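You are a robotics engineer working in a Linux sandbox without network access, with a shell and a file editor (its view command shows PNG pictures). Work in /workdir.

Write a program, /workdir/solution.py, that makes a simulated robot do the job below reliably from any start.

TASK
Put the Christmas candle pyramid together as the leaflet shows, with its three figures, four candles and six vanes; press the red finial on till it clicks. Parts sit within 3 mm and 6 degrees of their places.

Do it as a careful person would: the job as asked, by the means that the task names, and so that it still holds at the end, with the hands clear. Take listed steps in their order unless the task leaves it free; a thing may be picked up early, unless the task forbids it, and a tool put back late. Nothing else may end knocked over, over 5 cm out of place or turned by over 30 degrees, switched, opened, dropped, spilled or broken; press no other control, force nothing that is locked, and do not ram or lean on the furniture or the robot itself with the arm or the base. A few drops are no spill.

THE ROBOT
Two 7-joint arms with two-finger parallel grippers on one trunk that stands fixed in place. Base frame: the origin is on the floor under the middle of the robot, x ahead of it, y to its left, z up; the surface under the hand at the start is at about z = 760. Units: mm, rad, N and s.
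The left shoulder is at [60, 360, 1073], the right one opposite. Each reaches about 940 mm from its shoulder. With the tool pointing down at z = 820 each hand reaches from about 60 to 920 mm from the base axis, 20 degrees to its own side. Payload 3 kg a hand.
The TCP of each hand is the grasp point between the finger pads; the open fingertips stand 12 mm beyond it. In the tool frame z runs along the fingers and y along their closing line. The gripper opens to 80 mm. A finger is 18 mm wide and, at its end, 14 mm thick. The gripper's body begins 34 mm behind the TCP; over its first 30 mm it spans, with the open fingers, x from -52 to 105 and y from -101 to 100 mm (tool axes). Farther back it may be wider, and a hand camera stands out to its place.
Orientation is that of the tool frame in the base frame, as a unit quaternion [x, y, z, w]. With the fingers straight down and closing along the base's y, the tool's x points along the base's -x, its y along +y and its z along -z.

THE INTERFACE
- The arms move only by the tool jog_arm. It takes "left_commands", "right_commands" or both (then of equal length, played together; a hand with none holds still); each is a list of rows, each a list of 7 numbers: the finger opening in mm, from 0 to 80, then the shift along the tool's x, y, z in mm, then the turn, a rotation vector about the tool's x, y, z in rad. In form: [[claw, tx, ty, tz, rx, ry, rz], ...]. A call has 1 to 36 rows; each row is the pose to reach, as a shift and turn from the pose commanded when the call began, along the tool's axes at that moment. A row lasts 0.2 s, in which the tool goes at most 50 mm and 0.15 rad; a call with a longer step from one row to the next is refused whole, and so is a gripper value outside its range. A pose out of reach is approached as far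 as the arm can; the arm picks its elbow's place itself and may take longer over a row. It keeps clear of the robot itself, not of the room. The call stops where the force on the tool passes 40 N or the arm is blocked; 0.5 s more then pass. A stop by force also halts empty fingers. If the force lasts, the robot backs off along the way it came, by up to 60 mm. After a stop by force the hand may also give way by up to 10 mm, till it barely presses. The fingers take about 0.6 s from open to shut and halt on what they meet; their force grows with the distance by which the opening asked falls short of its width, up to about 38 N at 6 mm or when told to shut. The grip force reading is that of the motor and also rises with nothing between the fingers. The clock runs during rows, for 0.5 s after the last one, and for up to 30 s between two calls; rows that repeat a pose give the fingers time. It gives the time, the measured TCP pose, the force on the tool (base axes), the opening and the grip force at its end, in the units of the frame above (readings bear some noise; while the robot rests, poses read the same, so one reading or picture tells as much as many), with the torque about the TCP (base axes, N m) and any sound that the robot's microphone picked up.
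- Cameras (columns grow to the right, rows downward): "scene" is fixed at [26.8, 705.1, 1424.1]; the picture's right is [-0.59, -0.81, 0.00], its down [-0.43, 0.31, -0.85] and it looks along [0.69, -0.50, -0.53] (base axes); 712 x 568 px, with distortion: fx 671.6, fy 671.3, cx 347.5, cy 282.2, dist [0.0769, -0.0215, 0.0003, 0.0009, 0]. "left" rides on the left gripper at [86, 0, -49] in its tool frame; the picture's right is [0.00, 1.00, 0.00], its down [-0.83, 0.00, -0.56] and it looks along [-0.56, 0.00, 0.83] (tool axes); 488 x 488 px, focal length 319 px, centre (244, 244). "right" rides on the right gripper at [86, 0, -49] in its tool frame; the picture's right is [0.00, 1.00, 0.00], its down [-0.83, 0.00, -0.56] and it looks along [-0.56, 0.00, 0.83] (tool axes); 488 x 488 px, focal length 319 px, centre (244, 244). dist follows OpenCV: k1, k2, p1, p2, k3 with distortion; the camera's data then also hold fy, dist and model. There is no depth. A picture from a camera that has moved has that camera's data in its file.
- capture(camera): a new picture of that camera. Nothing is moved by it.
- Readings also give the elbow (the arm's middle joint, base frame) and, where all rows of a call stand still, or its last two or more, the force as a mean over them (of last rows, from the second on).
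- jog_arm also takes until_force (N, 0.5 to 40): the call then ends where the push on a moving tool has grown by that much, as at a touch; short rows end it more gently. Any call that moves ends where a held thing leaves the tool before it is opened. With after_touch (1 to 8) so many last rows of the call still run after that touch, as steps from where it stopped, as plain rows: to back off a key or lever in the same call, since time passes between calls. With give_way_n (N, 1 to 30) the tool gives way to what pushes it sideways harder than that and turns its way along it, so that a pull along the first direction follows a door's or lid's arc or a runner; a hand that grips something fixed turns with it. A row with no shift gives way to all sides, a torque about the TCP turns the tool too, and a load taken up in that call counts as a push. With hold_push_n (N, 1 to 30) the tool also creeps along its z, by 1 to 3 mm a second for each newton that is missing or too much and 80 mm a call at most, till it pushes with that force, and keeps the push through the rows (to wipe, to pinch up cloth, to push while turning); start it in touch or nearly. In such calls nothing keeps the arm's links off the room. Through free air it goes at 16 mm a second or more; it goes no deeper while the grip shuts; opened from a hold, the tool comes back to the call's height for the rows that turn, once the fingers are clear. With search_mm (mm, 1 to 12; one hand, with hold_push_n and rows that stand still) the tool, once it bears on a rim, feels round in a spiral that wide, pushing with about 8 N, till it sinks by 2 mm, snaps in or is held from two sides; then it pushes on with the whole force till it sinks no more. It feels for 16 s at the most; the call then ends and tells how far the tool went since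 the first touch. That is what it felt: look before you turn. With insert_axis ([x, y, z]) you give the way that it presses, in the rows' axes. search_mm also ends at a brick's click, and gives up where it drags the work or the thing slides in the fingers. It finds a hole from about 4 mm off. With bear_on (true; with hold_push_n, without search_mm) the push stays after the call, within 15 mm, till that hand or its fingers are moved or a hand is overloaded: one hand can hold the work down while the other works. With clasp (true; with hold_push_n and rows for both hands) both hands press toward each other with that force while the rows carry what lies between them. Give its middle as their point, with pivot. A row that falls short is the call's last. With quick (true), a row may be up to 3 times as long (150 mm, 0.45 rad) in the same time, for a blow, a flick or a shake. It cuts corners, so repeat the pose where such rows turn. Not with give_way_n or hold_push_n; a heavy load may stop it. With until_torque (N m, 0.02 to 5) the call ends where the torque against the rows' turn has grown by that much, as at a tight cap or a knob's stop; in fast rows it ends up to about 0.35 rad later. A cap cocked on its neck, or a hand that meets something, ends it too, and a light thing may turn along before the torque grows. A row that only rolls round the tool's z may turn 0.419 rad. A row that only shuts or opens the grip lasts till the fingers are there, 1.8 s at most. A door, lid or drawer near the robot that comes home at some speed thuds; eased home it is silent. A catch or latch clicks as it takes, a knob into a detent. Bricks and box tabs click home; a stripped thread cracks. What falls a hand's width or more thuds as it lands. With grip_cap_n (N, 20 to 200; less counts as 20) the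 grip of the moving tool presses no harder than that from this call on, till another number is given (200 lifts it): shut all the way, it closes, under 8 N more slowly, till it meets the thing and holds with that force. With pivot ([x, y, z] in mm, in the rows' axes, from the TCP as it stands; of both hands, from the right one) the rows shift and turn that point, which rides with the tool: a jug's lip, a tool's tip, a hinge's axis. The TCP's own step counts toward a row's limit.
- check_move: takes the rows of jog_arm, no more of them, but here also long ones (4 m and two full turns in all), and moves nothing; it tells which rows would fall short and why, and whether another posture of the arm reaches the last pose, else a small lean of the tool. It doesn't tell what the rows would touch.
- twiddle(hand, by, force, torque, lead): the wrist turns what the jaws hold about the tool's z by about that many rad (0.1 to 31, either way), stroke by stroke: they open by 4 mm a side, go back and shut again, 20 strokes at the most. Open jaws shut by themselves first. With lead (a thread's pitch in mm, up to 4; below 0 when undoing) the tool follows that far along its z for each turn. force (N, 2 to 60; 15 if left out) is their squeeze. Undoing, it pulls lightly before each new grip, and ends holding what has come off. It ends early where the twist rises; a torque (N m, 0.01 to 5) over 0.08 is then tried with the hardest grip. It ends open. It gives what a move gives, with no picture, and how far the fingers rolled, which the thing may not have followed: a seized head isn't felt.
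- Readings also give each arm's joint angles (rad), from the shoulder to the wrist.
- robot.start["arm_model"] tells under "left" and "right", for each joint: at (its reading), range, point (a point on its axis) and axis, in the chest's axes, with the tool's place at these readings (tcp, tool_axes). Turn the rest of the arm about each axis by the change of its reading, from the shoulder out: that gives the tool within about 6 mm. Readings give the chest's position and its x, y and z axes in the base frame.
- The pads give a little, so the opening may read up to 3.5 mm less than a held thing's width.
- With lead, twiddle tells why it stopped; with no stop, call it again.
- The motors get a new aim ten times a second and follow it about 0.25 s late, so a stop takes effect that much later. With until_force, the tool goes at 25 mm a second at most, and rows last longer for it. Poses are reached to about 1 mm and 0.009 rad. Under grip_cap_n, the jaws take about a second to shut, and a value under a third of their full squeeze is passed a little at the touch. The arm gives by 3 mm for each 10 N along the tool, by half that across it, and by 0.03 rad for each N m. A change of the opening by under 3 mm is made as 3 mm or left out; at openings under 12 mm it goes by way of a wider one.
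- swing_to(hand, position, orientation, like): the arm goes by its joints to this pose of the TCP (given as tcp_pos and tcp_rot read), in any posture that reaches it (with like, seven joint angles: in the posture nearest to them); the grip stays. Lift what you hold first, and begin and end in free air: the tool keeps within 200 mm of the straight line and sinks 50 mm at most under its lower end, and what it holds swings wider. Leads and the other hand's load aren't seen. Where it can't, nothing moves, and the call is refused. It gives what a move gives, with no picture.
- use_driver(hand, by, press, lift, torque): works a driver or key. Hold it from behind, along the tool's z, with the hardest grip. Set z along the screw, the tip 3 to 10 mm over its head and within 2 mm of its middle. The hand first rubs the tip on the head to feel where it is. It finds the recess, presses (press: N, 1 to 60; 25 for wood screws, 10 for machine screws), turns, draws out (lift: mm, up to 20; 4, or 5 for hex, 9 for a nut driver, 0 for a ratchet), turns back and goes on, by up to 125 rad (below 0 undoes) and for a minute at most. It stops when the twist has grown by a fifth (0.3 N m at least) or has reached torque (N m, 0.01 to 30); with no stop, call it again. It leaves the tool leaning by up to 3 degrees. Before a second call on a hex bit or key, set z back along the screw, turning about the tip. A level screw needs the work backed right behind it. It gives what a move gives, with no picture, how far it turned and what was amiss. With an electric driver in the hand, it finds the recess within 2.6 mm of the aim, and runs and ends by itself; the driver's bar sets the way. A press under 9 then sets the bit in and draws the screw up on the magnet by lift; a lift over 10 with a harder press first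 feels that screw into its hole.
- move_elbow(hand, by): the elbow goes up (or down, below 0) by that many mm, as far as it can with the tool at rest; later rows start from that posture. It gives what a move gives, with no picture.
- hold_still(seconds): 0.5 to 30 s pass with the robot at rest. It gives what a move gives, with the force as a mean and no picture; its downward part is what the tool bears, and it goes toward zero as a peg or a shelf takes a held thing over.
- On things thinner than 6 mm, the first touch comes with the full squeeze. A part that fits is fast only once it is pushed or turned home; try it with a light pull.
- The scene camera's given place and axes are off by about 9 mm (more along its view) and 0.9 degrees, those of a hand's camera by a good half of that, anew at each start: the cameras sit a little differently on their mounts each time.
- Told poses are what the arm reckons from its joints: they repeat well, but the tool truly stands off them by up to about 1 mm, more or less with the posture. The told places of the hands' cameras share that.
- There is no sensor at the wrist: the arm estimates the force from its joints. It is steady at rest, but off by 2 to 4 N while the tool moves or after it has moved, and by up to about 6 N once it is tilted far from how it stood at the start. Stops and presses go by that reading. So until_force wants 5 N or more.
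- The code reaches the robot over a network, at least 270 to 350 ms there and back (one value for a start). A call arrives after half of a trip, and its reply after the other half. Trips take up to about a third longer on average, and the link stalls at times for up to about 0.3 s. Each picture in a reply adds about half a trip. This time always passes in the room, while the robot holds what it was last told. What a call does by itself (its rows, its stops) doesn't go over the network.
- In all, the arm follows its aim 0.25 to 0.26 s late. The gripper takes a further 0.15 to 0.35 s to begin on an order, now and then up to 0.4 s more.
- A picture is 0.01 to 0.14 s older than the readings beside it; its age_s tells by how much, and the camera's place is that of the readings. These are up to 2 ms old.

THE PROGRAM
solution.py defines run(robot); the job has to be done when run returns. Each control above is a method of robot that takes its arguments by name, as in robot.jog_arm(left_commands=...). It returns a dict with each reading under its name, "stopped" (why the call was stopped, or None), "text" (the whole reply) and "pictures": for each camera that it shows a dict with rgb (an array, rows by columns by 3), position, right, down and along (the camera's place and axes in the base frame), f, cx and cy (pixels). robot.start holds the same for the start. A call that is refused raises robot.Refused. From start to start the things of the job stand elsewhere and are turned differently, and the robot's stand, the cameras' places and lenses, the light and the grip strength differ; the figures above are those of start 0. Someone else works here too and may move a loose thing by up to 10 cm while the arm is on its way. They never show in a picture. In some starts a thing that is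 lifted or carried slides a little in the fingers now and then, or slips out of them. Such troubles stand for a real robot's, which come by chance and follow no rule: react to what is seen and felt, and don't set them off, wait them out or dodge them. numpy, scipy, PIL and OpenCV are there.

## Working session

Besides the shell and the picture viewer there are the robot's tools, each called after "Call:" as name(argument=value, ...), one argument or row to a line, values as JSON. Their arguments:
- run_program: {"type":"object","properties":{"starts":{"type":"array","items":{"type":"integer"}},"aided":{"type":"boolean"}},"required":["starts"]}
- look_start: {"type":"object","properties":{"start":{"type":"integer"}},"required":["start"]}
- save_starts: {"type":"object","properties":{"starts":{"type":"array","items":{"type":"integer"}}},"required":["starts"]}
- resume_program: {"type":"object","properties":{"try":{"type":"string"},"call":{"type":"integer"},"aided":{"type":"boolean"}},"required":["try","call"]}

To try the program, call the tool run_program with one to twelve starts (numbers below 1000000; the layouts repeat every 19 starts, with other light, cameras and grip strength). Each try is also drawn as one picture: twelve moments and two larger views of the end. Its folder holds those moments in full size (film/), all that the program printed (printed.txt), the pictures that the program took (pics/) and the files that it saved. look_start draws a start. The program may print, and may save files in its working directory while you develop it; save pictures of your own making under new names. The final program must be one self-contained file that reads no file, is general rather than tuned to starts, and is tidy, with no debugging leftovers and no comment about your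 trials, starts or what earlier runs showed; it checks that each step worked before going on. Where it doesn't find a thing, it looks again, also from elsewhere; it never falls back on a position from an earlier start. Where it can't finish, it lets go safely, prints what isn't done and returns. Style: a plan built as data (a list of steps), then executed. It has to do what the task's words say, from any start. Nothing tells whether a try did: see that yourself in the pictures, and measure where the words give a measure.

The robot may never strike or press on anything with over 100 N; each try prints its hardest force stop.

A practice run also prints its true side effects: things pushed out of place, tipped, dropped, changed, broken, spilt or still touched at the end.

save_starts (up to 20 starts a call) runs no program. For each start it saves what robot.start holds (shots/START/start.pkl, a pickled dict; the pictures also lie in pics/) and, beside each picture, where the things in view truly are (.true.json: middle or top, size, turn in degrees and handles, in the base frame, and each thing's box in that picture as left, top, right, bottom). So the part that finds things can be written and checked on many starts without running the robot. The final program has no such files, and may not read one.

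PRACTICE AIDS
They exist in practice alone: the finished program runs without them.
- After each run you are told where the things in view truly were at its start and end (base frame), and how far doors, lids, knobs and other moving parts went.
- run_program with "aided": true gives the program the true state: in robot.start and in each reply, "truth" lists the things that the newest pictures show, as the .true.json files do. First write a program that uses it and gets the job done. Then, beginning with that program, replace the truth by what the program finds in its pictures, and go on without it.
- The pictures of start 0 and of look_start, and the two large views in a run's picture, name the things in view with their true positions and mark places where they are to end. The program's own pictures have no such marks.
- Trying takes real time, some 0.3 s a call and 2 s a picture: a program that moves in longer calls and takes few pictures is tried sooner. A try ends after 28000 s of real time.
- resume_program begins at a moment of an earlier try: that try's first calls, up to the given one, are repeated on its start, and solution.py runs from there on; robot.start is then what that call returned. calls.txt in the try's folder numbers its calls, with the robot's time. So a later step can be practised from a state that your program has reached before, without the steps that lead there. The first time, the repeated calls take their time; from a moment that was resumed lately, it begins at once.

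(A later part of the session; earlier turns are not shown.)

```bash
cd /workdir; grep -n "did not arrive" -B26 -A6 runs/027_start70/log.txt | cut -c1-210 | head -90
```

```text
562- 610  1197s     l jog_arm 12 {'until_force': 10} tcp [782.4 109.  985.1] F [-5.3  1.9  0. ] w 1.4 
563- 612  1197s   track vane  0.69 n12 in hand [-0.3  -0.13 -0.31  0.08  0.06 -0.64] on host [ -30.02    0.02   35.22   -0.01   -0.71 -179.95]
564- 613  1204s     l jog_arm 11 {'until_force': 7} tcp [782.3 109.2 966.5] F [-4.3  1.4  0.1] w 1.4 
565- 615  1204s   track vane  0.73 n2 in hand [-0.49 -0.09 -0.13  0.15  0.29 -0.94] on host [-29.77   0.04  16.79  -0.48   0.55 179.73]
566- 616  1208s     l jog_arm 9  tcp [773.3 175.8 977.1] F [-4.5  2.7  0.5] w 18.4 
567- 618  1208s   track vane  0.75 n2 [774.78  48.42 954.88] yaw 83.7 tilt 2.6 on host [ -30.48   -0.16   17.35    3.52    0.22 -178.19]
568- 618  1208s choose NONE ['[ 615.48 -224.75  777.06] yaw 31.0 tilt 74.9', '[ 794.23 -147.64  776.92] yaw -114.4 tilt 75.9']
569- 618  1208s choose NONE ['[ 615.48 -224.75  777.06] yaw 31.0 tilt 74.9', '[ 794.23 -147.64  776.92] yaw -114.4 tilt 75.9']
570- 618  1208s choose NONE ['[ 615.48 -224.75  777.06] yaw 31.0 tilt 74.9', '[ 794.23 -147.64  776.92] yaw -114.4 tilt 75.9']
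571- 618  1208s choose NONE ['[ 615.48 -224.75  777.06] yaw 31.0 tilt 74.9', '[ 794.23 -147.64  776.92] yaw -114.4 tilt 75.9']
572- 618  1208s choose NONE ['[ 615.48 -224.75  777.06] yaw 31.0 tilt 74.9', '[ 794.23 -147.64  776.92] yaw -114.4 tilt 75.9']
573- 618  1208s choose NONE ['[ 615.48 -224.75  777.06] yaw 31.0 tilt 74.9', '[ 794.23 -147.64  776.92] yaw -114.4 tilt 75.9']
574- 618  1208s choose_any ('r[w2 o27 at [ 60 -14   6] lean 43 az 248]', '[ 615.48 -224.75  777.06] yaw 31.0 tilt 74.9', 'span 11 skew 26 cost 2.4')
575- 619  1214s     r swing_to   tcp [ 713.4 -129.9  985.9] F [ 0.5 -1.5  0.7] w 28.4 
576- 620  1216s     r swing_to   tcp [ 648.3 -232.4  842. ] F [ 1.1 -2.6  0.7] w 28.4 
577- 621  1216s   track vane  0.84 n2 [ 615.77 -227.57  776.11] yaw 30.9 tilt 75.3
578- 622  1218s     r jog_arm 6  tcp [ 659.4 -209.2  811.3] F [ 1.1 -2.9  1. ] w 28.4 
579- 623  1218s   track vane  0.83 n2 [ 615.5  -227.45  775.84] yaw 31.2 tilt 75.1
580- 624  1221s     r jog_arm 5 {'until_force': 10} tcp [ 664.7 -194.8  793.6] F [ 0.2 -2.7  1.6] w 28.4 
581- 625  1222s     r jog_arm 1  tcp [ 666.1 -194.8  798.8] F [ 0.5 -1.1 11.6] w 1.1 
582- 626  1224s     r jog_arm 7  tcp [ 664.5 -193.1  834. ] F [ 1.6 -3.5  0.4] w 1.1 
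583- 627  1224s   track vane  0.67 n13 in hand [-1.29  0.56 -1.73  0.49 10.19 -0.77]
584- 627  1224s choose vane cost 6.9 [ 626.02 -232.72  802.22] yaw 37.6 tilt 97.9 inhand => l[w12 o28 at [ 4  0 15] lean 85 az 52] -> l[w12 o22 at [ 4  0 15] lean 10 az 141]
585- 628  1233s     r swing_to   tcp [520.4  61.3 879.8] F [-0.9 -3.2 -1.1] w 1.1 
586- 629  1234s     r swing_to   tcp [589.5  61.3 879.6] F [-1.9 -3.   0. ] w 1.1 
587- 630  1236s     l swing_to   tcp [747.9 178.3 968.8] F [-2.1  4.4  6. ] w 16.2 STOP stopped (left hand): the force on the tool passed its limit at 45 N (the readings are from after the stop); the commanded 
588: 630  1236s PRINT put a vane on the hub: the left arm did not arrive: stopped (left hand): the force on the tool passed its limit at 45 N (the readings are from after the stop); the commanded pose is now th
589- 630  1236s choose vane cost 7.1 [543.78 100.61 899.54] yaw -46.2 tilt 89.9 inhand => l[w12 o28 at [ 4  0 15] lean 45 az 47] -> l[w12 o22 at [ 4  0 15] lean 10 az 141]
590- 631  1239s     r swing_to   tcp [ 445.1  -23.1 1045.3] F [ 0.5 -1.7  0.5] w 1.1 
591- 632  1241s     r swing_to   tcp [639.9 -59.1 991. ] F [-1.2 -2.1  1.8] w 1.1 
592- 633  1243s     l swing_to   tcp [ 623.9   50.  1026.2] F [-3.2  1.5 -1. ] w 14.6 
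593- 634  1246s     l swing_to   tcp [ 635.7  -42.1 1078.5] F [-4.2  2.1 -0.7] w 14.6 
594- 636  1246s   track vane  0.68 n3 in hand [-1.78  0.32  1.77 -0.5   1.73  0.13]
--
640- 683  1344s     r jog_arm 4  tcp [ 765.2 -221.8  816.6] F [ 1.3 -2.5  0.5] w 25.1 
641- 684  1344s   track vane  0.76 n2 [ 795.4  -150.77  775.71] yaw -112.9 tilt 75.2
642- 685  1346s     r jog_arm 5 {'until_force': 10} tcp [ 770.9 -212.1  803.3] F [-3.2 -4.8  8.2] w 25.4 
643- 686  1348s     r jog_arm 7  tcp [ 756.8 -237.1  836.8] F [ 0.4 -3.8 -0.1] w 25.1 
644- 686  1348s PRINT put a vane on the hub: the fingers stopped 4 mm short and 25 mm wide at the vane
645- 686  1348s choose NONE ['[837.23 -18.94 771.02] yaw 21.4 tilt 25.5', '[ 795.4  -150.77  775.71] yaw -112.9 tilt 75.2']
646- 686  1348s choose NONE ['[837.23 -18.94 771.02] yaw 21.4 tilt 25.5', '[ 795.4  -150.77  775.71] yaw -112.9 tilt 75.2']
647- 686  1348s choose NONE ['[837.23 -18.94 771.02] yaw 21.4 tilt 25.5', '[ 795.4  -150.77  775.71] yaw -112.9 tilt 75.2']
648- 686  1348s choose NONE ['[837.23 -18.94 771.02] yaw 21.4 tilt 25.5', '[ 795.4  -150.77  775.71] yaw -112.9 tilt 75.2']
649- 686  1348s choose NONE ['[837.23 -18.94 771.02] yaw 21.4 tilt 25.5', '[ 795.4  -150.77  775.71] yaw -112.9 tilt 75.2']
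650- 686  1348s choose NONE ['[837.23 -18.94 771.02] yaw 21.4 tilt 25.5', '[ 795.4  -150.77  775.71] yaw -112.9 tilt 75.2']
651- 686  1348s choose_any ('r[w26 o36 at [  3 -10  11] lean 7 az 203]', '[ 795.4  -150.77  775.71] yaw -112.9 tilt 75.2', 'span 26 skew 0 cost 5.4')
652- 687  1352s     r swing_to   tcp [ 767.5 -176.5  965.2] F [ 2.3 -2.   1. ] w 25.1 
653- 688  1355s     r swing_to   tcp [ 782.2 -163.8  957.4] F [ 1.3 -2.9  0.8] w 25.1 
654- 689  1355s   track vane  0.75 n2 [ 795.29 -149.76  776.04] yaw -113.4 tilt 73.9
655- 690  1360s     r jog_arm 18  tcp [ 798.8 -155.2  810. ] F [-0.7 -3.   0.7] w 36.2 
656- 691  1360s   track vane  0.79 n2 [ 795.15 -149.85  775.52] yaw -113.3 tilt 73.3
657- 692  1363s     r jog_arm 5 {'until_force': 10} tcp [ 801.4 -153.9  788. ] F [ 0.7 -2.   0.3] w 36.2 
658- 693  1364s     r jog_arm 1  tcp [ 801.5 -154.   788.5] F [ 0.5 -1.2  1.4] w 25.9 
659- 694  1368s     r jog_arm 17  tcp [ 802.  -155.1  966.6] F [ 1.5 -2.4 -0.4] w 25.7 
660- 695  1368s   track vane  0.75 n2 in hand [-0.52  0.54  0.12  0.65 -3.5  -0.64]
661- 695  1368s choose vane cost 8.8 [ 794.77 -150.39  954.59] yaw -112.0 tilt 77.3 inhand => l[w2 o18 at [61  2 12] lean 57 az 83] -> l[w2 o18 at [61  2 12] lean 76 az 173]
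662- 696  1372s     l swing_to   tcp [ 499.9  439.9 1080.1] F [-1.1  3.3 -0.2] w 18.1 
663- 697  1374s     r swing_to   tcp [ 802.1 -153.8 1035.5] F [ 0.6 -1.8 -1. ] w 25.7 
664- 698  1377s     r swing_to   tcp [ 586.4   42.4 1073.3] F [ 1.5 -1.9  0.7] w 25.4 
665- 699  1380s     r swing_to   tcp [631.7 162.6 953.8] F [-0.3 -0.4  6.7] w 25.4 STOP stopped (right hand): the force on the tool passed its limit at 44 N (the readings are from after the stop); the commanded
666: 699  1380s PRINT put a vane on the hub: the right arm did not arrive: stopped (right hand): the force on the tool passed its limit at 44 N (the readings are from after the stop); the commanded pose is now 
667- 699  1380s choose vane cost 8.8 [641.66 168.32 943.89] yaw 90.1 tilt 84.4 inhand => l[w2 o18 at [60  2 13] lean 81 az 100] -> l[w2 o18 at [60  2 13] lean 69 az 188]
668- 700  1383s     r swing_to   tcp [471.7 -18.9 915.4] F [ 1.5 -2.1 -0.3] w 25.4 
669- 701  1385s     r swing_to   tcp [ 588.9 -179.9  880.1] F [-1.2 -0.9  0.8] w 25.4 
670- 702  1388s     l swing_to   tcp [602.5 -59.6 900. ] F [-4.8  1.8  0.4] w 18.1 
671- 704  1388s   track vane LOST 0.45 n3 in hand [-0.52  0.54  0.12  0.65 -3.5  -0.64]
672- 704  1388s PRINT put a vane on the hub: the vane is not where it was
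```

```bash
cd /workdir && ls && wc -l src/*.py && cat dev.json && df -h . | tail -1
```

```text
ba.py
build.sh
c1.py
c2.py
c3.py
c4.py
c5.py
c6.py
c7.py
cal_t.py
cal_t2.py
dev.json
devlib.py
dv.py
dv2.py
ed.py
eng.py
f1.py
f2.py
f3.py
f4.py
f5.py
fin1.py
lens_t.py
m1.py
m2.py
m3.py
m4.py
p1.py
p2.py
p3.py
p4.py
p5.py
pics
pk.py
runs
shots
solution.py
src
start0
t1.py
t2.py
t3.py
tmp
tools_montage.py
v1.py
v2.py
   207 src/a_geom.py
   165 src/b_fit.py
    37 src/base0.py
   183 src/c_parts.py
   208 src/d_find.py
    23 src/e1.py
    46 src/e2.py
   232 src/e_arm.py
   266 src/f_room.py
   164 src/g_survey.py
   401 src/h_plan.py
   260 src/i_work.py
   266 src/j_job.py
    38 src/kin.py
   187 src/z_dev.py
  2683 total
{"keep":1}
/dev/vda        252G  8.4G   73G  11% /
```

```bash
cd /workdir && cat src/e_arm.py src/f_room.py
```

```text
# ---------------------------------------------------------------- an arm: its joints, its hand and its camera

SHOULDER = np.array([60.0, -360.0, 1073.0])
LOWEST = np.array([-2.862, -1.728, -2.862, 0.105, -2.862, -0.576, -3.648])
HIGHEST = np.array([2.862, 1.728, 2.862, 3.037, 2.862, 3.124, 2.077])
STRETCHED = 719.0
DOWN = turn('y', 180)
CAMERA = shift(86, 0, -49) @ turn('y', -34.17) @ turn('z', 90)


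def mirror(side):
    """The left arm is reckoned as the mirror image of the right one."""
    return np.array([1, -1 if side == 'left' else 1, 1, 1.0])


def links(side, joints):
    """The tool's pose at these joint angles, and balls round the arm (their centres and radii)."""
    q, flip = np.degrees(joints), mirror(side)
    elbow = shift(*SHOULDER) @ turn('z', q[0]) @ turn('y', q[1]) @ turn('z', q[2]) @ shift(82.5, 0, 316)
    wrist = elbow @ turn('y', q[3]) @ shift(-82.5, 0, 384) @ turn('z', q[4])
    flange = wrist @ turn('y', q[5]) @ shift(-88)
    balls = [(elbow, (0, -35, 0), 75), (elbow, (0, 35, 0), 75), (wrist, (0, 0, -290), 65), (wrist, (0, 0, -200), 70),
             (wrist, (0, -55, -110), 55), (wrist, (0, 55, -110), 55), (wrist, (0, -65, 0), 62), (wrist, (0, 65, 0), 62),
             (wrist, (0, 0, 0), 62), (flange, (30, 0, 0), 55), (flange, (0, 0, -15), 55), (flange, (0, 0, 35), 50)]
    centres = np.array([apply(pose, point) for pose, point, _ in balls]) * flip[:3]
    return (flange @ shift(0, 0, 207) @ turn('z', q[6])) * np.outer(flip, flip), centres, np.array([b[2] for b in balls])


def within_reach(side, tools):
    """A first, rough check of many tool poses at once."""
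    flange = tools[:, :3, 3] - 207 * tools[:, :3, 2] - SHOULDER * mirror(side)[:3]
    along = (flange * tools[:, :3, 2]).sum(1)
    return np.hypot(along, np.sqrt((flange ** 2).sum(1) - along ** 2) - 88) < STRETCHED - 5


def postures(side, tools, near=None, samples=72):
    """For each tool pose the easiest joint angles, or those nearest to the given ones, and their cost (inf if none)."""
    if np.size(tools) > 16 * 1000:
        return tuple(map(np.concatenate, zip(*(postures(side, half, near, samples) for half in np.array_split(tools, 2)))))
    tools = np.reshape(tools, (-1, 1, 4, 4)) * np.outer(mirror(side), mirror(side))
    rolls = np.linspace(LOWEST[6], HIGHEST[6], samples) if near is None else near[6] + np.linspace(-0.9, 0.9, 121)
    q7, branch = np.tile(rolls, 2), np.repeat([1.0, -1.0], len(rolls))

    def mix(angle, a, b):
        return np.cos(angle)[..., None] * a + np.sin(angle)[..., None] * b

    def dot(a, b):
        return (a * b).sum(-1)

    x7, y7, z6, tcp = (tools[..., :3, k] for k in range(4))
    x6, y6 = mix(q7, x7, -y7), mix(q7, y7, x7)
    wrist = tcp - 207 * z6 + 88 * x6 - SHOULDER
    span, upper, lower = np.linalg.norm(wrist, axis=-1), np.hypot(82.5, 316), np.hypot(82.5, 384)
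    with np.errstate(invalid='ignore', divide='ignore'):
        q4 = (np.arccos((span ** 2 - upper ** 2 - lower ** 2) / (2 * upper * lower))
              + np.arctan2(82.5, 316) + np.arctan2(82.5, 384))
        across, onward = -82.5 + 82.5 * np.cos(q4) - 316 * np.sin(q4), 384 + 82.5 * np.sin(q4) + 316 * np.cos(q4)
        a, b = dot(wrist, z6), -dot(wrist, x6)
        q6 = np.arctan2(b, a) + branch * np.arccos(onward / np.hypot(a, b))
        z4 = mix(q6, z6, -x6)
        x4 = (wrist - onward[..., None] * z4) / across[..., None]
        y4, x3, z3 = np.cross(z4, x4), mix(q4, x4, z4), mix(q4, z4, -x4)
        q1, q2 = np.arctan2(z3[..., 1], z3[..., 0]), np.arccos(np.clip(z3[..., 2], -1, 1))
        q3, back = np.arctan2(y4[..., 2], -x3[..., 2]), np.abs(q1) > np.pi / 2
        joints = np.stack([q1 - back * np.pi * np.sign(q1), np.where(back, -q2, q2), q3 - back * np.pi * np.sign(q3), q4,
                           np.arctan2(-dot(y6, x4), dot(y6, y4)), q6, q7 + 0 * q6], -1)
        spare = np.minimum(joints - LOWEST, HIGHEST - joints)
        elbow = SHOULDER + 316 * z3 + 82.5 * x3
        cost = ((0.12 / spare).sum(-1) + 12 / (STRETCHED - span) + 0.25 * joints[..., 2] ** 2
                + np.maximum(1150 - elbow[..., 2], 0) / 150 + np.maximum(elbow[..., 1] + 260, 0) / 80)
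        cost = np.where((spare > 0.1).all(-1) & (span < STRETCHED - 5), cost, np.inf)
    rank = cost if near is None else np.where(np.isfinite(cost), 30 * ((joints - near) ** 2).sum(-1) + cost, np.inf)
    rows, best = np.arange(len(cost)), rank.argmin(1)
    return joints[rows, best], cost[rows, best]


def finger():
    """A finger whose pad's face lies at y = 0; only the edges of its tip are matched with pictures."""
    tip = np.vstack([rectangle(17.7, 34.2, 3.9)[:14] + (0, -5.1), [(-8.85, -5.1), (8.85, -5.1)]])
    pad = prism(tip, -14.1, 0).at(turn('x', 90))
    shank = [(x, y, z) for x in (-10.5, 10.5) for y, z in ((5, -5), (15, -5), (10, -22), (26, -22), (10, -35), (26, -35))]
    return Shape([], pad.solids + [shank]), prism(tip, -9.2, 0).at(turn('x', 90))


FINGER, PAD = finger()
PALM = Shape([], loft([at_height(rectangle(*size, 9), z)
                       for size, z in (((62, 196), -100), ((47, 204), -72), ((40, 202), -34))]).solids)
FITTINGS = Shape([], (box(-52, -20, -15, 15, -82, -43) + box(-30, 30, -88, 88, -160, -100)
                      + box(-13, 13, -13, 13, -13, 13).at(shift(91, 0, -65) @ turn('y', -34))
                      + lathe([(45, -170), (45, -100)], 16)).solids
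                 + [[(x, y, z + dz) for x, z in ((20, -94), (88, -68)) for dz in (-5, 5) for y in (-5, 5)]])
KNUCKLES = np.array([(x, y, z) for x, z in ((-20, -34), (20, -34), (-31, -100), (31, -100)) for y in (-100, -35, 35, 100)]
                    + [(-52, 0, -43), (-52, 0, -82), (109, 0, -68), (95, 0, -47), (-45, 0, -170), (45, 0, -170)], float)


def finger_poses(opening):
    return [turn('z', angle) @ shift(0, opening / 2) for angle in (0, 180)]


@functools.lru_cache(maxsize=None)
def hand_shape(opening):
    return FINGER.copies(finger_poses(opening)) + PALM + FITTINGS


@functools.lru_cache(maxsize=None)
def hand_points(opening, coarse=False):
    """Points over the hand, and the distance that each has to keep from things."""
    fingers = np.vstack([apply(pose, FINGER.skin(8 if coarse else 3.5)) for pose in finger_poses(opening)])
    palm = np.vstack([shape.skin(16 if coarse else 8) for shape in (PALM, FITTINGS)])
    return np.vstack([fingers, palm]), np.r_[np.where(fingers[:, 2] > -6, 0.6, 1.5), np.full(len(palm), 2.8)]


class Trouble(Exception):
    """A step did not go as it should."""


class Lost(Trouble):
    """A thing is not where it was thought to be."""

    def __init__(self, thing, how='is not where it was'):
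        super().__init__(f'the {thing.kind.name} {how}')
        self.thing = thing


class Arm:
    """One arm. What it holds has it as its parent.

    told is the tool's pose as the arm reckons it, and aim what it was last asked for in that reckoning. The true
    pose differs by a lasting bias and by the error that pictures have shown since the last swing."""

    def __init__(self, robot, side):
        self.robot, self.side = robot, side
        self.mount, self.bias, self.cast = Guess(CAMERA), Guess(np.eye(4)), np.zeros(3)
        self.opening, self.held = 80.0, None
        self.note(robot.start, np.eye(4))
        self.aim, self.lag, self.offsets = self.told, np.eye(4), []

    @property
    def pose(self):
        return chained(self.chain)

    @property
    def error(self):
        return self.chain[0].pose @ inv(self.told)

    def reckoned(self, pose):
        return self.lag @ inv(self.error) @ pose @ inv(self.bias.pose)

    def note(self, reply, error):
        def read(name):
            return np.array(reply[f'{self.side}_{name}'], float)

        self.told = pose_of(Rotation.from_quat(read('tcp_rot')).as_matrix(), read('tcp_pos'))
        self.chain, self.reply = [Guess(error @ self.told), self.bias], reply
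        self.joints, self.force, self.width = read('joint angles'), read('force'), float(read('grip_width'))

    def call(self, control, **arguments):
        try:
            return getattr(self.robot, control)(**arguments)
        except self.robot.Refused as refusal:
            raise Trouble(f'{control} was refused: {refusal}') from refusal

    def jog(self, aims, yields=12, **options):
        """Runs through the aims, one a row; tells whether it was stopped, or fell short by more than it may yield."""
        for first in range(0, len(aims), 36):
            part = aims[first:first + 36]
            rows = [[float(self.opening)] + to_vector(inv(self.aim) @ aim).tolist() for aim in part]
            self.note(self.call('jog_arm', **{f'{self.side}_commands': rows}, **options), self.error)
            self.aim = part[-1]
            if self.reply['stopped'] or distance(self.aim, self.told) > yields:
                self.aim = self.told
                self.check_load()
                return True
        return False

    def check_load(self):
        if self.held and 'left the tool' in str(self.reply['stopped']):
            raise Lost(self.held)

    def go(self, *legs, opening=None, **options):
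        """Sets the opening, then goes straight along legs, each a pose and the mm a row; tells whether it was stopped."""
        aims = [self.aim] * (1 if opening in (None, self.opening) else 2)
        self.opening = self.opening if opening is None else opening
        for pose, step in legs:
            start = aims[-1]
            whole = to_vector(inv(start) @ self.reckoned(pose))
            count = int(max(np.linalg.norm(whole[:3]) / step, np.linalg.norm(whole[3:]) / min(0.12, step / 100))) + 1
            aims += [start @ from_vector(whole * k / count) for k in range(1, count + 1)]
        return self.jog(aims[1:], **options)

    def line(self, *legs, **options):
        """Goes along a way on which it should meet nothing."""
        if self.go(*legs, **options):
            raise Trouble(f'the {self.side} hand was stopped: {self.reply["stopped"]}')

    def swing_once(self, joints, pose):
        """Tells whether the arm took the order."""
        tool = pose @ inv(self.bias.pose)
        try:
            reply = self.call('swing_to', hand=self.side, position=tool[:3, 3].tolist(), like=joints.tolist(),
                              orientation=Rotation.from_matrix(tool[:3, :3]).as_quat().tolist())
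        except Trouble:
            return False
        self.note(reply, np.eye(4))
        self.aim, self.lag = tool if distance(tool, self.told) < 5 else self.told, np.eye(4)
        self.check_load()
        if self.aim is not tool or reply['stopped']:
            raise Trouble(f'the {self.side} arm did not arrive: {reply["stopped"]}')
        return True

    def swing(self, joints, pose):
        """Goes to a pose by the joints; where the arm refuses that, in stages and the last bit straight."""
        for _ in range(8):
            if self.swing_once(joints, pose):
                return
            rest = joints - self.joints
            stages = [(q, links(self.side, q)[0]) for q in self.joints + np.outer((0.85, 0.7, 0.5, 0.3), rest)]
            if np.abs(rest).max() < 0.3:
                return self.line((stages[2][1], 12), (pose, 12))
            if not any(self.swing_once(*stage) for stage in stages):
                break
        raise Trouble(f'the {self.side} arm refuses to swing')

    def picture(self):
        """Takes a picture, which also tells the tool's pose more finely than the readings do."""
        data, error = self.call('capture', camera=self.side)['pictures'][self.side], self.error
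        axes = Rotation.from_matrix(np.c_[data['right'], data['down'], data['along']]).as_matrix()
        camera = pose_of(axes, data['position'])
        self.offsets.append((inv(self.told @ CAMERA) @ camera)[2, 3])
        self.told = camera @ inv(CAMERA @ shift(0, 0, np.mean(self.offsets[:8])))
        self.chain[0].pose = error @ self.told
        return Picture(data, self.chain + [self.mount], cast=self.cast)


# ---------------------------------------------------------------- getting about without touching anything

MARGIN = 22.0
RANDOM = np.random.default_rng(0)
TABLE_TOP = box(530, 1500, -900, 900, TABLE - 60, TABLE)
BEYOND = box(1040, 1500, -900, 900, TABLE, TABLE + 320)
UNSEEN = box(530, 1500, -900, 900, TABLE, TABLE + 100) + box(810, 1500, -900, 900, TABLE, TABLE + 230)
VIEW_GRID = np.array(list(itertools.product(range(0, 360, 15), (10, 22, 34, 46, 58, 72), (135, 160, 190, 230, 280, 350, 450),
                                            (0, -35, 35, -75, 75, -125, 125, 180))), float)
VIEWS = np.array([turn('z', azimuth) @ turn('y', -elevation) @ shift(span) @ turn('y', -90) @ turn('z', roll - 90)
                  for azimuth, elevation, span, roll in VIEW_GRID])


@functools.lru_cache(maxsize=None)
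def ball(radius):
    rings = [at_height(circle(radius * np.cos(angle), 10), radius * np.sin(angle)) for angle in np.linspace(-1.3, 1.3, 6)]
    return Shape([], [np.vstack(rings)])


def arm_bodies(side, joints, tool, opening):
    """An arm as shapes and their poses."""
    _, centres, radii = links(side, joints)
    return [(hand_shape(round(opening)), tool)] + [(ball(radius), shift(*centre)) for centre, radius in zip(centres, radii)]


class Space:
    """Bodies to keep clear of, each a shape and its pose."""

    def __init__(self, bodies):
        self.bodies = [(shape._prepare(), pose) for shape, pose in bodies]
        poses = np.array([pose for _, pose in self.bodies])
        middles = np.einsum('bij,bj->bi', poses[:, :3], [np.r_[shape.middle, 1] for shape, _ in self.bodies])
        halves = np.einsum('bij,bj->bi', np.abs(poses[:, :3, :3]), [shape.high - shape.middle for shape, _ in self.bodies])
        self.low, self.high, self.backs = middles - halves, middles + halves, np.linalg.inv(poses)

    def gap(self, points, keep=0.0, reach=MARGIN + 8):
        """The least room between the bodies and balls of radius keep round the points, up to the reach."""
        bound = reach + np.max(keep)
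        near = ((self.low < points.max(0) + bound) & (self.high > points.min(0) - bound)).all(1)
        return min([reach] + [(self.bodies[k][0].gap(apply(self.backs[k], points), bound) - keep).min()
                              for k in np.flatnonzero(near)])

    def screen(self, tools, opening, margin):
        """A first, rough check of many tool poses at once: which may keep the margin?"""
        if len(tools) > 10000:
            return np.concatenate([self.screen(half, opening, margin) for half in np.array_split(tools, 2)])
        probes = np.vstack([KNUCKLES] + [(0, side * (opening / 2 + 8), 10) for side in (-1, 1) if opening])
        points = (tools[:, :3] @ np.c_[probes, np.ones(len(probes))].T).transpose(1, 0, 2)
        lows, highs, passed = points.min(2).T - margin, points.max(2).T + margin, np.ones(len(tools), bool)
        for (shape, _), back, low, high in zip(self.bodies, self.backs, self.low, self.high):
            near = passed & ((low < highs) & (high > lows)).all(1)
            gaps = shape.gap(apply(back, points[:, near].reshape(3, -1).T), margin)
            passed[near] = gaps.reshape(-1, len(probes)).min(1) >= margin
        return passed

    def hand_gap(self, tool, opening, coarse=False, reach=MARGIN + 8):
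        points, keep = hand_points(round(opening), coarse)
        return self.gap(apply(tool, points), keep, reach)

    def arm_gap(self, side, joints):
        return self.gap(*links(side, joints)[1:])

    def lets_pass(self, side, joints, opening, load=None, margin=MARGIN):
        """Is the arm in free air, with the points of its load in the tool's frame?"""
        tool, centres, radii = links(side, joints)
        return (self.gap(centres, radii, margin) > margin / 2 and self.hand_gap(tool, opening, True, margin) >= margin
                and (load is None or self.gap(apply(tool, load), 0.0, margin) >= margin))

    def hides(self, eye, points):
        hidden = np.zeros(len(points), bool)
        for (shape, _), back in zip(self.bodies, self.backs):
            hidden |= shape.hides(apply(back, eye), apply(back, points), 0.0)
        return hidden


def way_out(space, side, tool, joints, opening, load=None, least=0.0):
    """The end of a straight way from a tight place into free air, as the tool's pose and the joint angles."""
    back = unit((SHOULDER * mirror(side)[:3] - tool[:3, 3]) * (1, 1, 0))
    headings = [-tool[:3, 2], UP, unit(UP + back), back, unit(UP - tool[:3, 2])]
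    for heading in headings if load is None else [UP] + headings[2:] + headings[:1]:
        gone = 0.0
        while gone < 200:
            pose = shift(*gone * heading) @ tool
            gap = min(space.hand_gap(pose, opening), MARGIN + 8 if load is None else space.gap(apply(pose, load)))
            if gap < 0 < gone:
                break
            if gap > MARGIN + 4 and gone >= least:
                (after,), (cost,) = postures(side, pose, joints)
                if cost == np.inf or np.abs(after - joints).max() > 0.8:
                    break
                if space.lets_pass(side, after, opening, load):
                    return pose, after
            gone += np.clip(gap, 4, 12)
    return None


def stages(side, start, goal):
    """Cuts a swing into such as keep the tool near the straight line, which the arm then does as they are."""
    shares = np.linspace(0, 1, 9)[:, None]
    tcps = np.array([links(side, joints)[0][:3, 3] for joints in start + shares * (goal - start)])
    if (tcps[:, 2].min() > min(tcps[0, 2], tcps[-1, 2]) - 38
            and np.linalg.norm(tcps - tcps[0] - shares * (tcps[-1] - tcps[0]), axis=1).max() < 170):
        return [goal]
    return stages(side, start, (start + goal) / 2) + stages(side, (start + goal) / 2, goal)


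def route(space, side, start, goal, opening, load, margin):
    """Joint angles to swing through, in free air all the way; None if there are none."""

    def free(joints, room):
        x, _, z = links(side, joints)[0][:3, 3]
        return x > 300 and z > TABLE + 15 and space.lets_pass(side, joints, opening, load, room)

    @functools.lru_cache(maxsize=None)
    def clear(a, b):
        count = int(np.abs(nodes[b] - nodes[a]) @ (30, 30, 20, 20, 10, 12, 5)) + 2
        return all(free(nodes[a] + share * (nodes[b] - nodes[a]), margin)
                   for share in sorted(np.linspace(0, 1, count + 1)[1:-1], key=lambda share: (share * 7.3) % 1))

    def shortest():
        queue, reached = [(0.0, 0.0, (0,))], set()
        while queue:
            _, spent, path = heapq.heappop(queue)
            if path[-1] in reached or len(path) > 1 and not clear(*path[-2:]):
                continue
            if path[-1] == 1:
                return [joints for a, b in zip(path, path[1:]) for joints in stages(side, nodes[a], nodes[b])]
            reached.add(path[-1])
            for k in set(range(len(nodes))) - reached:
                cost = spent + 1 + np.linalg.norm(nodes[k] - nodes[path[-1]])
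                heapq.heappush(queue, (cost + (k != 1) + np.linalg.norm(nodes[k] - goal), cost, path + (k,)))
        return None

    nodes, offers = [start, goal], []
    moves = np.array([shift(-back, 0, up) for back, up in ((0, 70), (70, 0), (70, 110), (160, 40), (150, 190))])
    for joints in (start, goal, (start + goal) / 2):
        found, costs = postures(side, moves @ links(side, joints)[0], joints)
        offers += list(found[costs < np.inf])
    offers += list(postures(side, [shift(x, y * mirror(side)[1], z) @ DOWN for x, y, z in (
        (560, -380, 1100), (560, -100, 1120), (420, -250, 1050))])[0])
    for _ in range(3):
        nodes += list(itertools.islice((joints for joints in offers if free(joints, MARGIN)), 18))
        path = shortest()
        if path:
            return path
        pairs, shares = RANDOM.choice(nodes, (2, 200)), RANDOM.uniform(0, 1, (200, 7))
        offers = np.clip(pairs[0] + shares * (pairs[1] - pairs[0]) + RANDOM.normal(0, 0.15, (200, 7)), LOWEST + 0.2, HIGHEST - 0.25)
    return None


class Bench:
    """The two arms and the things that they know of."""

    def __init__(self, robot):
        self.arms = [Arm(robot, 'left'), Arm(robot, 'right')]
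        self.things, self.fixed = [], [TABLE_TOP, BEYOND, UNSEEN]

    def other(self, arm):
        return self.arms[arm is self.arms[0]]

    def all_of(self, kind):
        return [thing for thing in self.things if thing.kind is kind]

    def bodies(self, but=()):
        """What stands on the table, as shapes and their poses."""
        return [(shape, np.eye(4)) for shape in self.fixed] + [
            (thing.shape, thing.pose) for thing in self.things if thing.parent not in self.arms and thing not in but]

    def space(self, arm, but=()):
        """All that is in an arm's way, the other arm and its load included."""
        other = self.other(arm)
        load = [(other.held.shape, other.held.pose)] if other.held and other.held not in but else []
        return Space(self.bodies(but) + load + arm_bodies(other.side, other.joints, other.pose, other.width))

    def load(self, arm):
        return arm.held and apply(inv(arm.pose) @ arm.held.pose, arm.held.shape.skin(6))

    def clear_off(self, arm):
        """Brings a hand that is close to something into free air."""
        space, load = self.space(arm), self.load(arm)
        if not space.lets_pass(arm.side, arm.joints, arm.width, load, MARGIN - 6):
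            way = way_out(space, arm.side, arm.pose, arm.joints, arm.width, load)
            arm.line((way[0] if way else shift(*-15 * arm.pose[:3, 2] + 25 * UP) @ arm.pose, 5), until_force=14)

    def park(self, arm):
        tool = shift(500, -440 * mirror(arm.side)[1], 1080) @ DOWN
        if distance(tool, arm.pose) > 20:
            self.travel(arm, tool, postures(arm.side, tool)[0][0], insist=False)

    def travel(self, arm, tool, joints, insist=True):
        """Swings to a pose in free air; if it insists, the other arm makes room where that is needed."""
        self.clear_off(arm)
        space, load = self.space(arm), self.load(arm)
        path = space.lets_pass(arm.side, joints, arm.width, load, MARGIN - 4) and route(
            space, arm.side, arm.joints, joints, arm.width, load, MARGIN - 6)
        if path:
            for via in path[:-1]:
                arm.swing(via, links(arm.side, via)[0])
            arm.swing(joints, tool)
        elif insist:
            self.park(self.other(arm))
            self.travel(arm, tool, joints, insist=False)
        else:
            raise Trouble(f'the {arm.side} arm has no free way')

    def look(self, arm):
        """Takes a picture and notes what is in it."""
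        picture, other = arm.picture(), self.other(arm)
        picture.hands = [(FINGER, each.chain + [Guess(pose)]) for each in self.arms for pose in finger_poses(each.width)]
        picture.hands += [(PALM, arm.chain), (PALM, other.chain), (FITTINGS, other.chain)] + [
            (shape, [Guess(pose)]) for shape, pose in arm_bodies(other.side, other.joints, other.pose, other.width)[1:]
            if picture.inside(picture.project(pose[:3, 3]), -150)]
        picture.covers = [(thing.shape, thing.chain) for thing in self.things]
        return picture

    def watch(self, arm, points, span, earlier=(), keep_off=(), but=(), elevation=45.0):
        """Brings a camera to where it sees the points well, from about so far and from another side than earlier cameras.

        It stays clear of the bodies in keep_off as well; the things in but don't count as being in its sight's way."""
        points = np.reshape(points, (-1, 3))
        target = points.mean(0)
        cameras = np.r_[[arm.pose @ arm.mount.pose], shift(*target) @ VIEWS]
        rays = cameras[:, :3, 3] - target
        spans, rays = np.linalg.norm(rays, axis=1), unit(rays)
        dislike = (3 * np.abs(np.log(spans / span)) + np.abs(np.degrees(np.arcsin(rays[:, 2])) - elevation) / 40
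                   + np.maximum(0, 0.93 + (rays * cameras[:, :3, 2]).sum(1)) * 40
                   + sum(2.5 * (rays @ unit(camera[:3, 3] - target)) ** 4 for camera in earlier))
        space, sight = Space(self.space(arm).bodies + list(keep_off)), Space(
            self.space(arm, but).bodies[len(self.fixed):] + list(keep_off[:1]))
        tools = cameras @ inv(arm.mount.pose)
        order = np.flatnonzero(within_reach(arm.side, tools) & space.screen(tools, arm.width, MARGIN + 3))
        order = order[np.argsort(dislike[order])[:2000]]
        joints, effort = postures(arm.side, tools[order], samples=36)
        joints[order == 0], effort[order == 0] = arm.joints, 0.0

        @functools.lru_cache(maxsize=None)
        def blindness(k):
            if not space.lets_pass(arm.side, joints[k], arm.width, self.load(arm)):
                return np.inf
            camera, tool = cameras[order[k]], tools[order[k]]
            seen = apply(inv(camera), points)
            return 5 * np.mean(sight.hides(camera[:3, 3], points) | (np.abs(seen[:, :2]).max(1) > 0.72 * seen[:, 2])
                               | hand_shape(round(arm.width)).hides(CAMERA[:3, 3], apply(inv(tool), points), 2))

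        for laziness in (0.12, 0.5, 1.5):
            costs, found = dislike[order] + 0.5 * effort + laziness * np.linalg.norm(joints - arm.joints, axis=1), []
            for k in np.argsort(costs)[:400]:
                if costs[k] == np.inf or len(found) > 3 and costs[k] > min(found)[0]:
                    break
                if blindness(k) < np.inf:
                    found.append((costs[k] + blindness(k), k))
            for _, k in sorted(found)[:4]:
                if order[k] == 0:
                    return
                if route(self.space(arm), arm.side, arm.joints, joints[k], arm.width, self.load(arm), MARGIN - 6):
                    return self.travel(arm, tools[order[k]], joints[k], insist=False)
        raise Trouble(f'the {arm.side} camera finds no place to look from')

    def look_round(self, arm, points, span, count, but=(), elevation=50.0):
        pictures = []
        for _ in range(count):
            self.watch(arm, points, span, [picture.pose for picture in pictures], but=but, elevation=elevation)
            pictures.append(self.look(arm))
        return pictures
```

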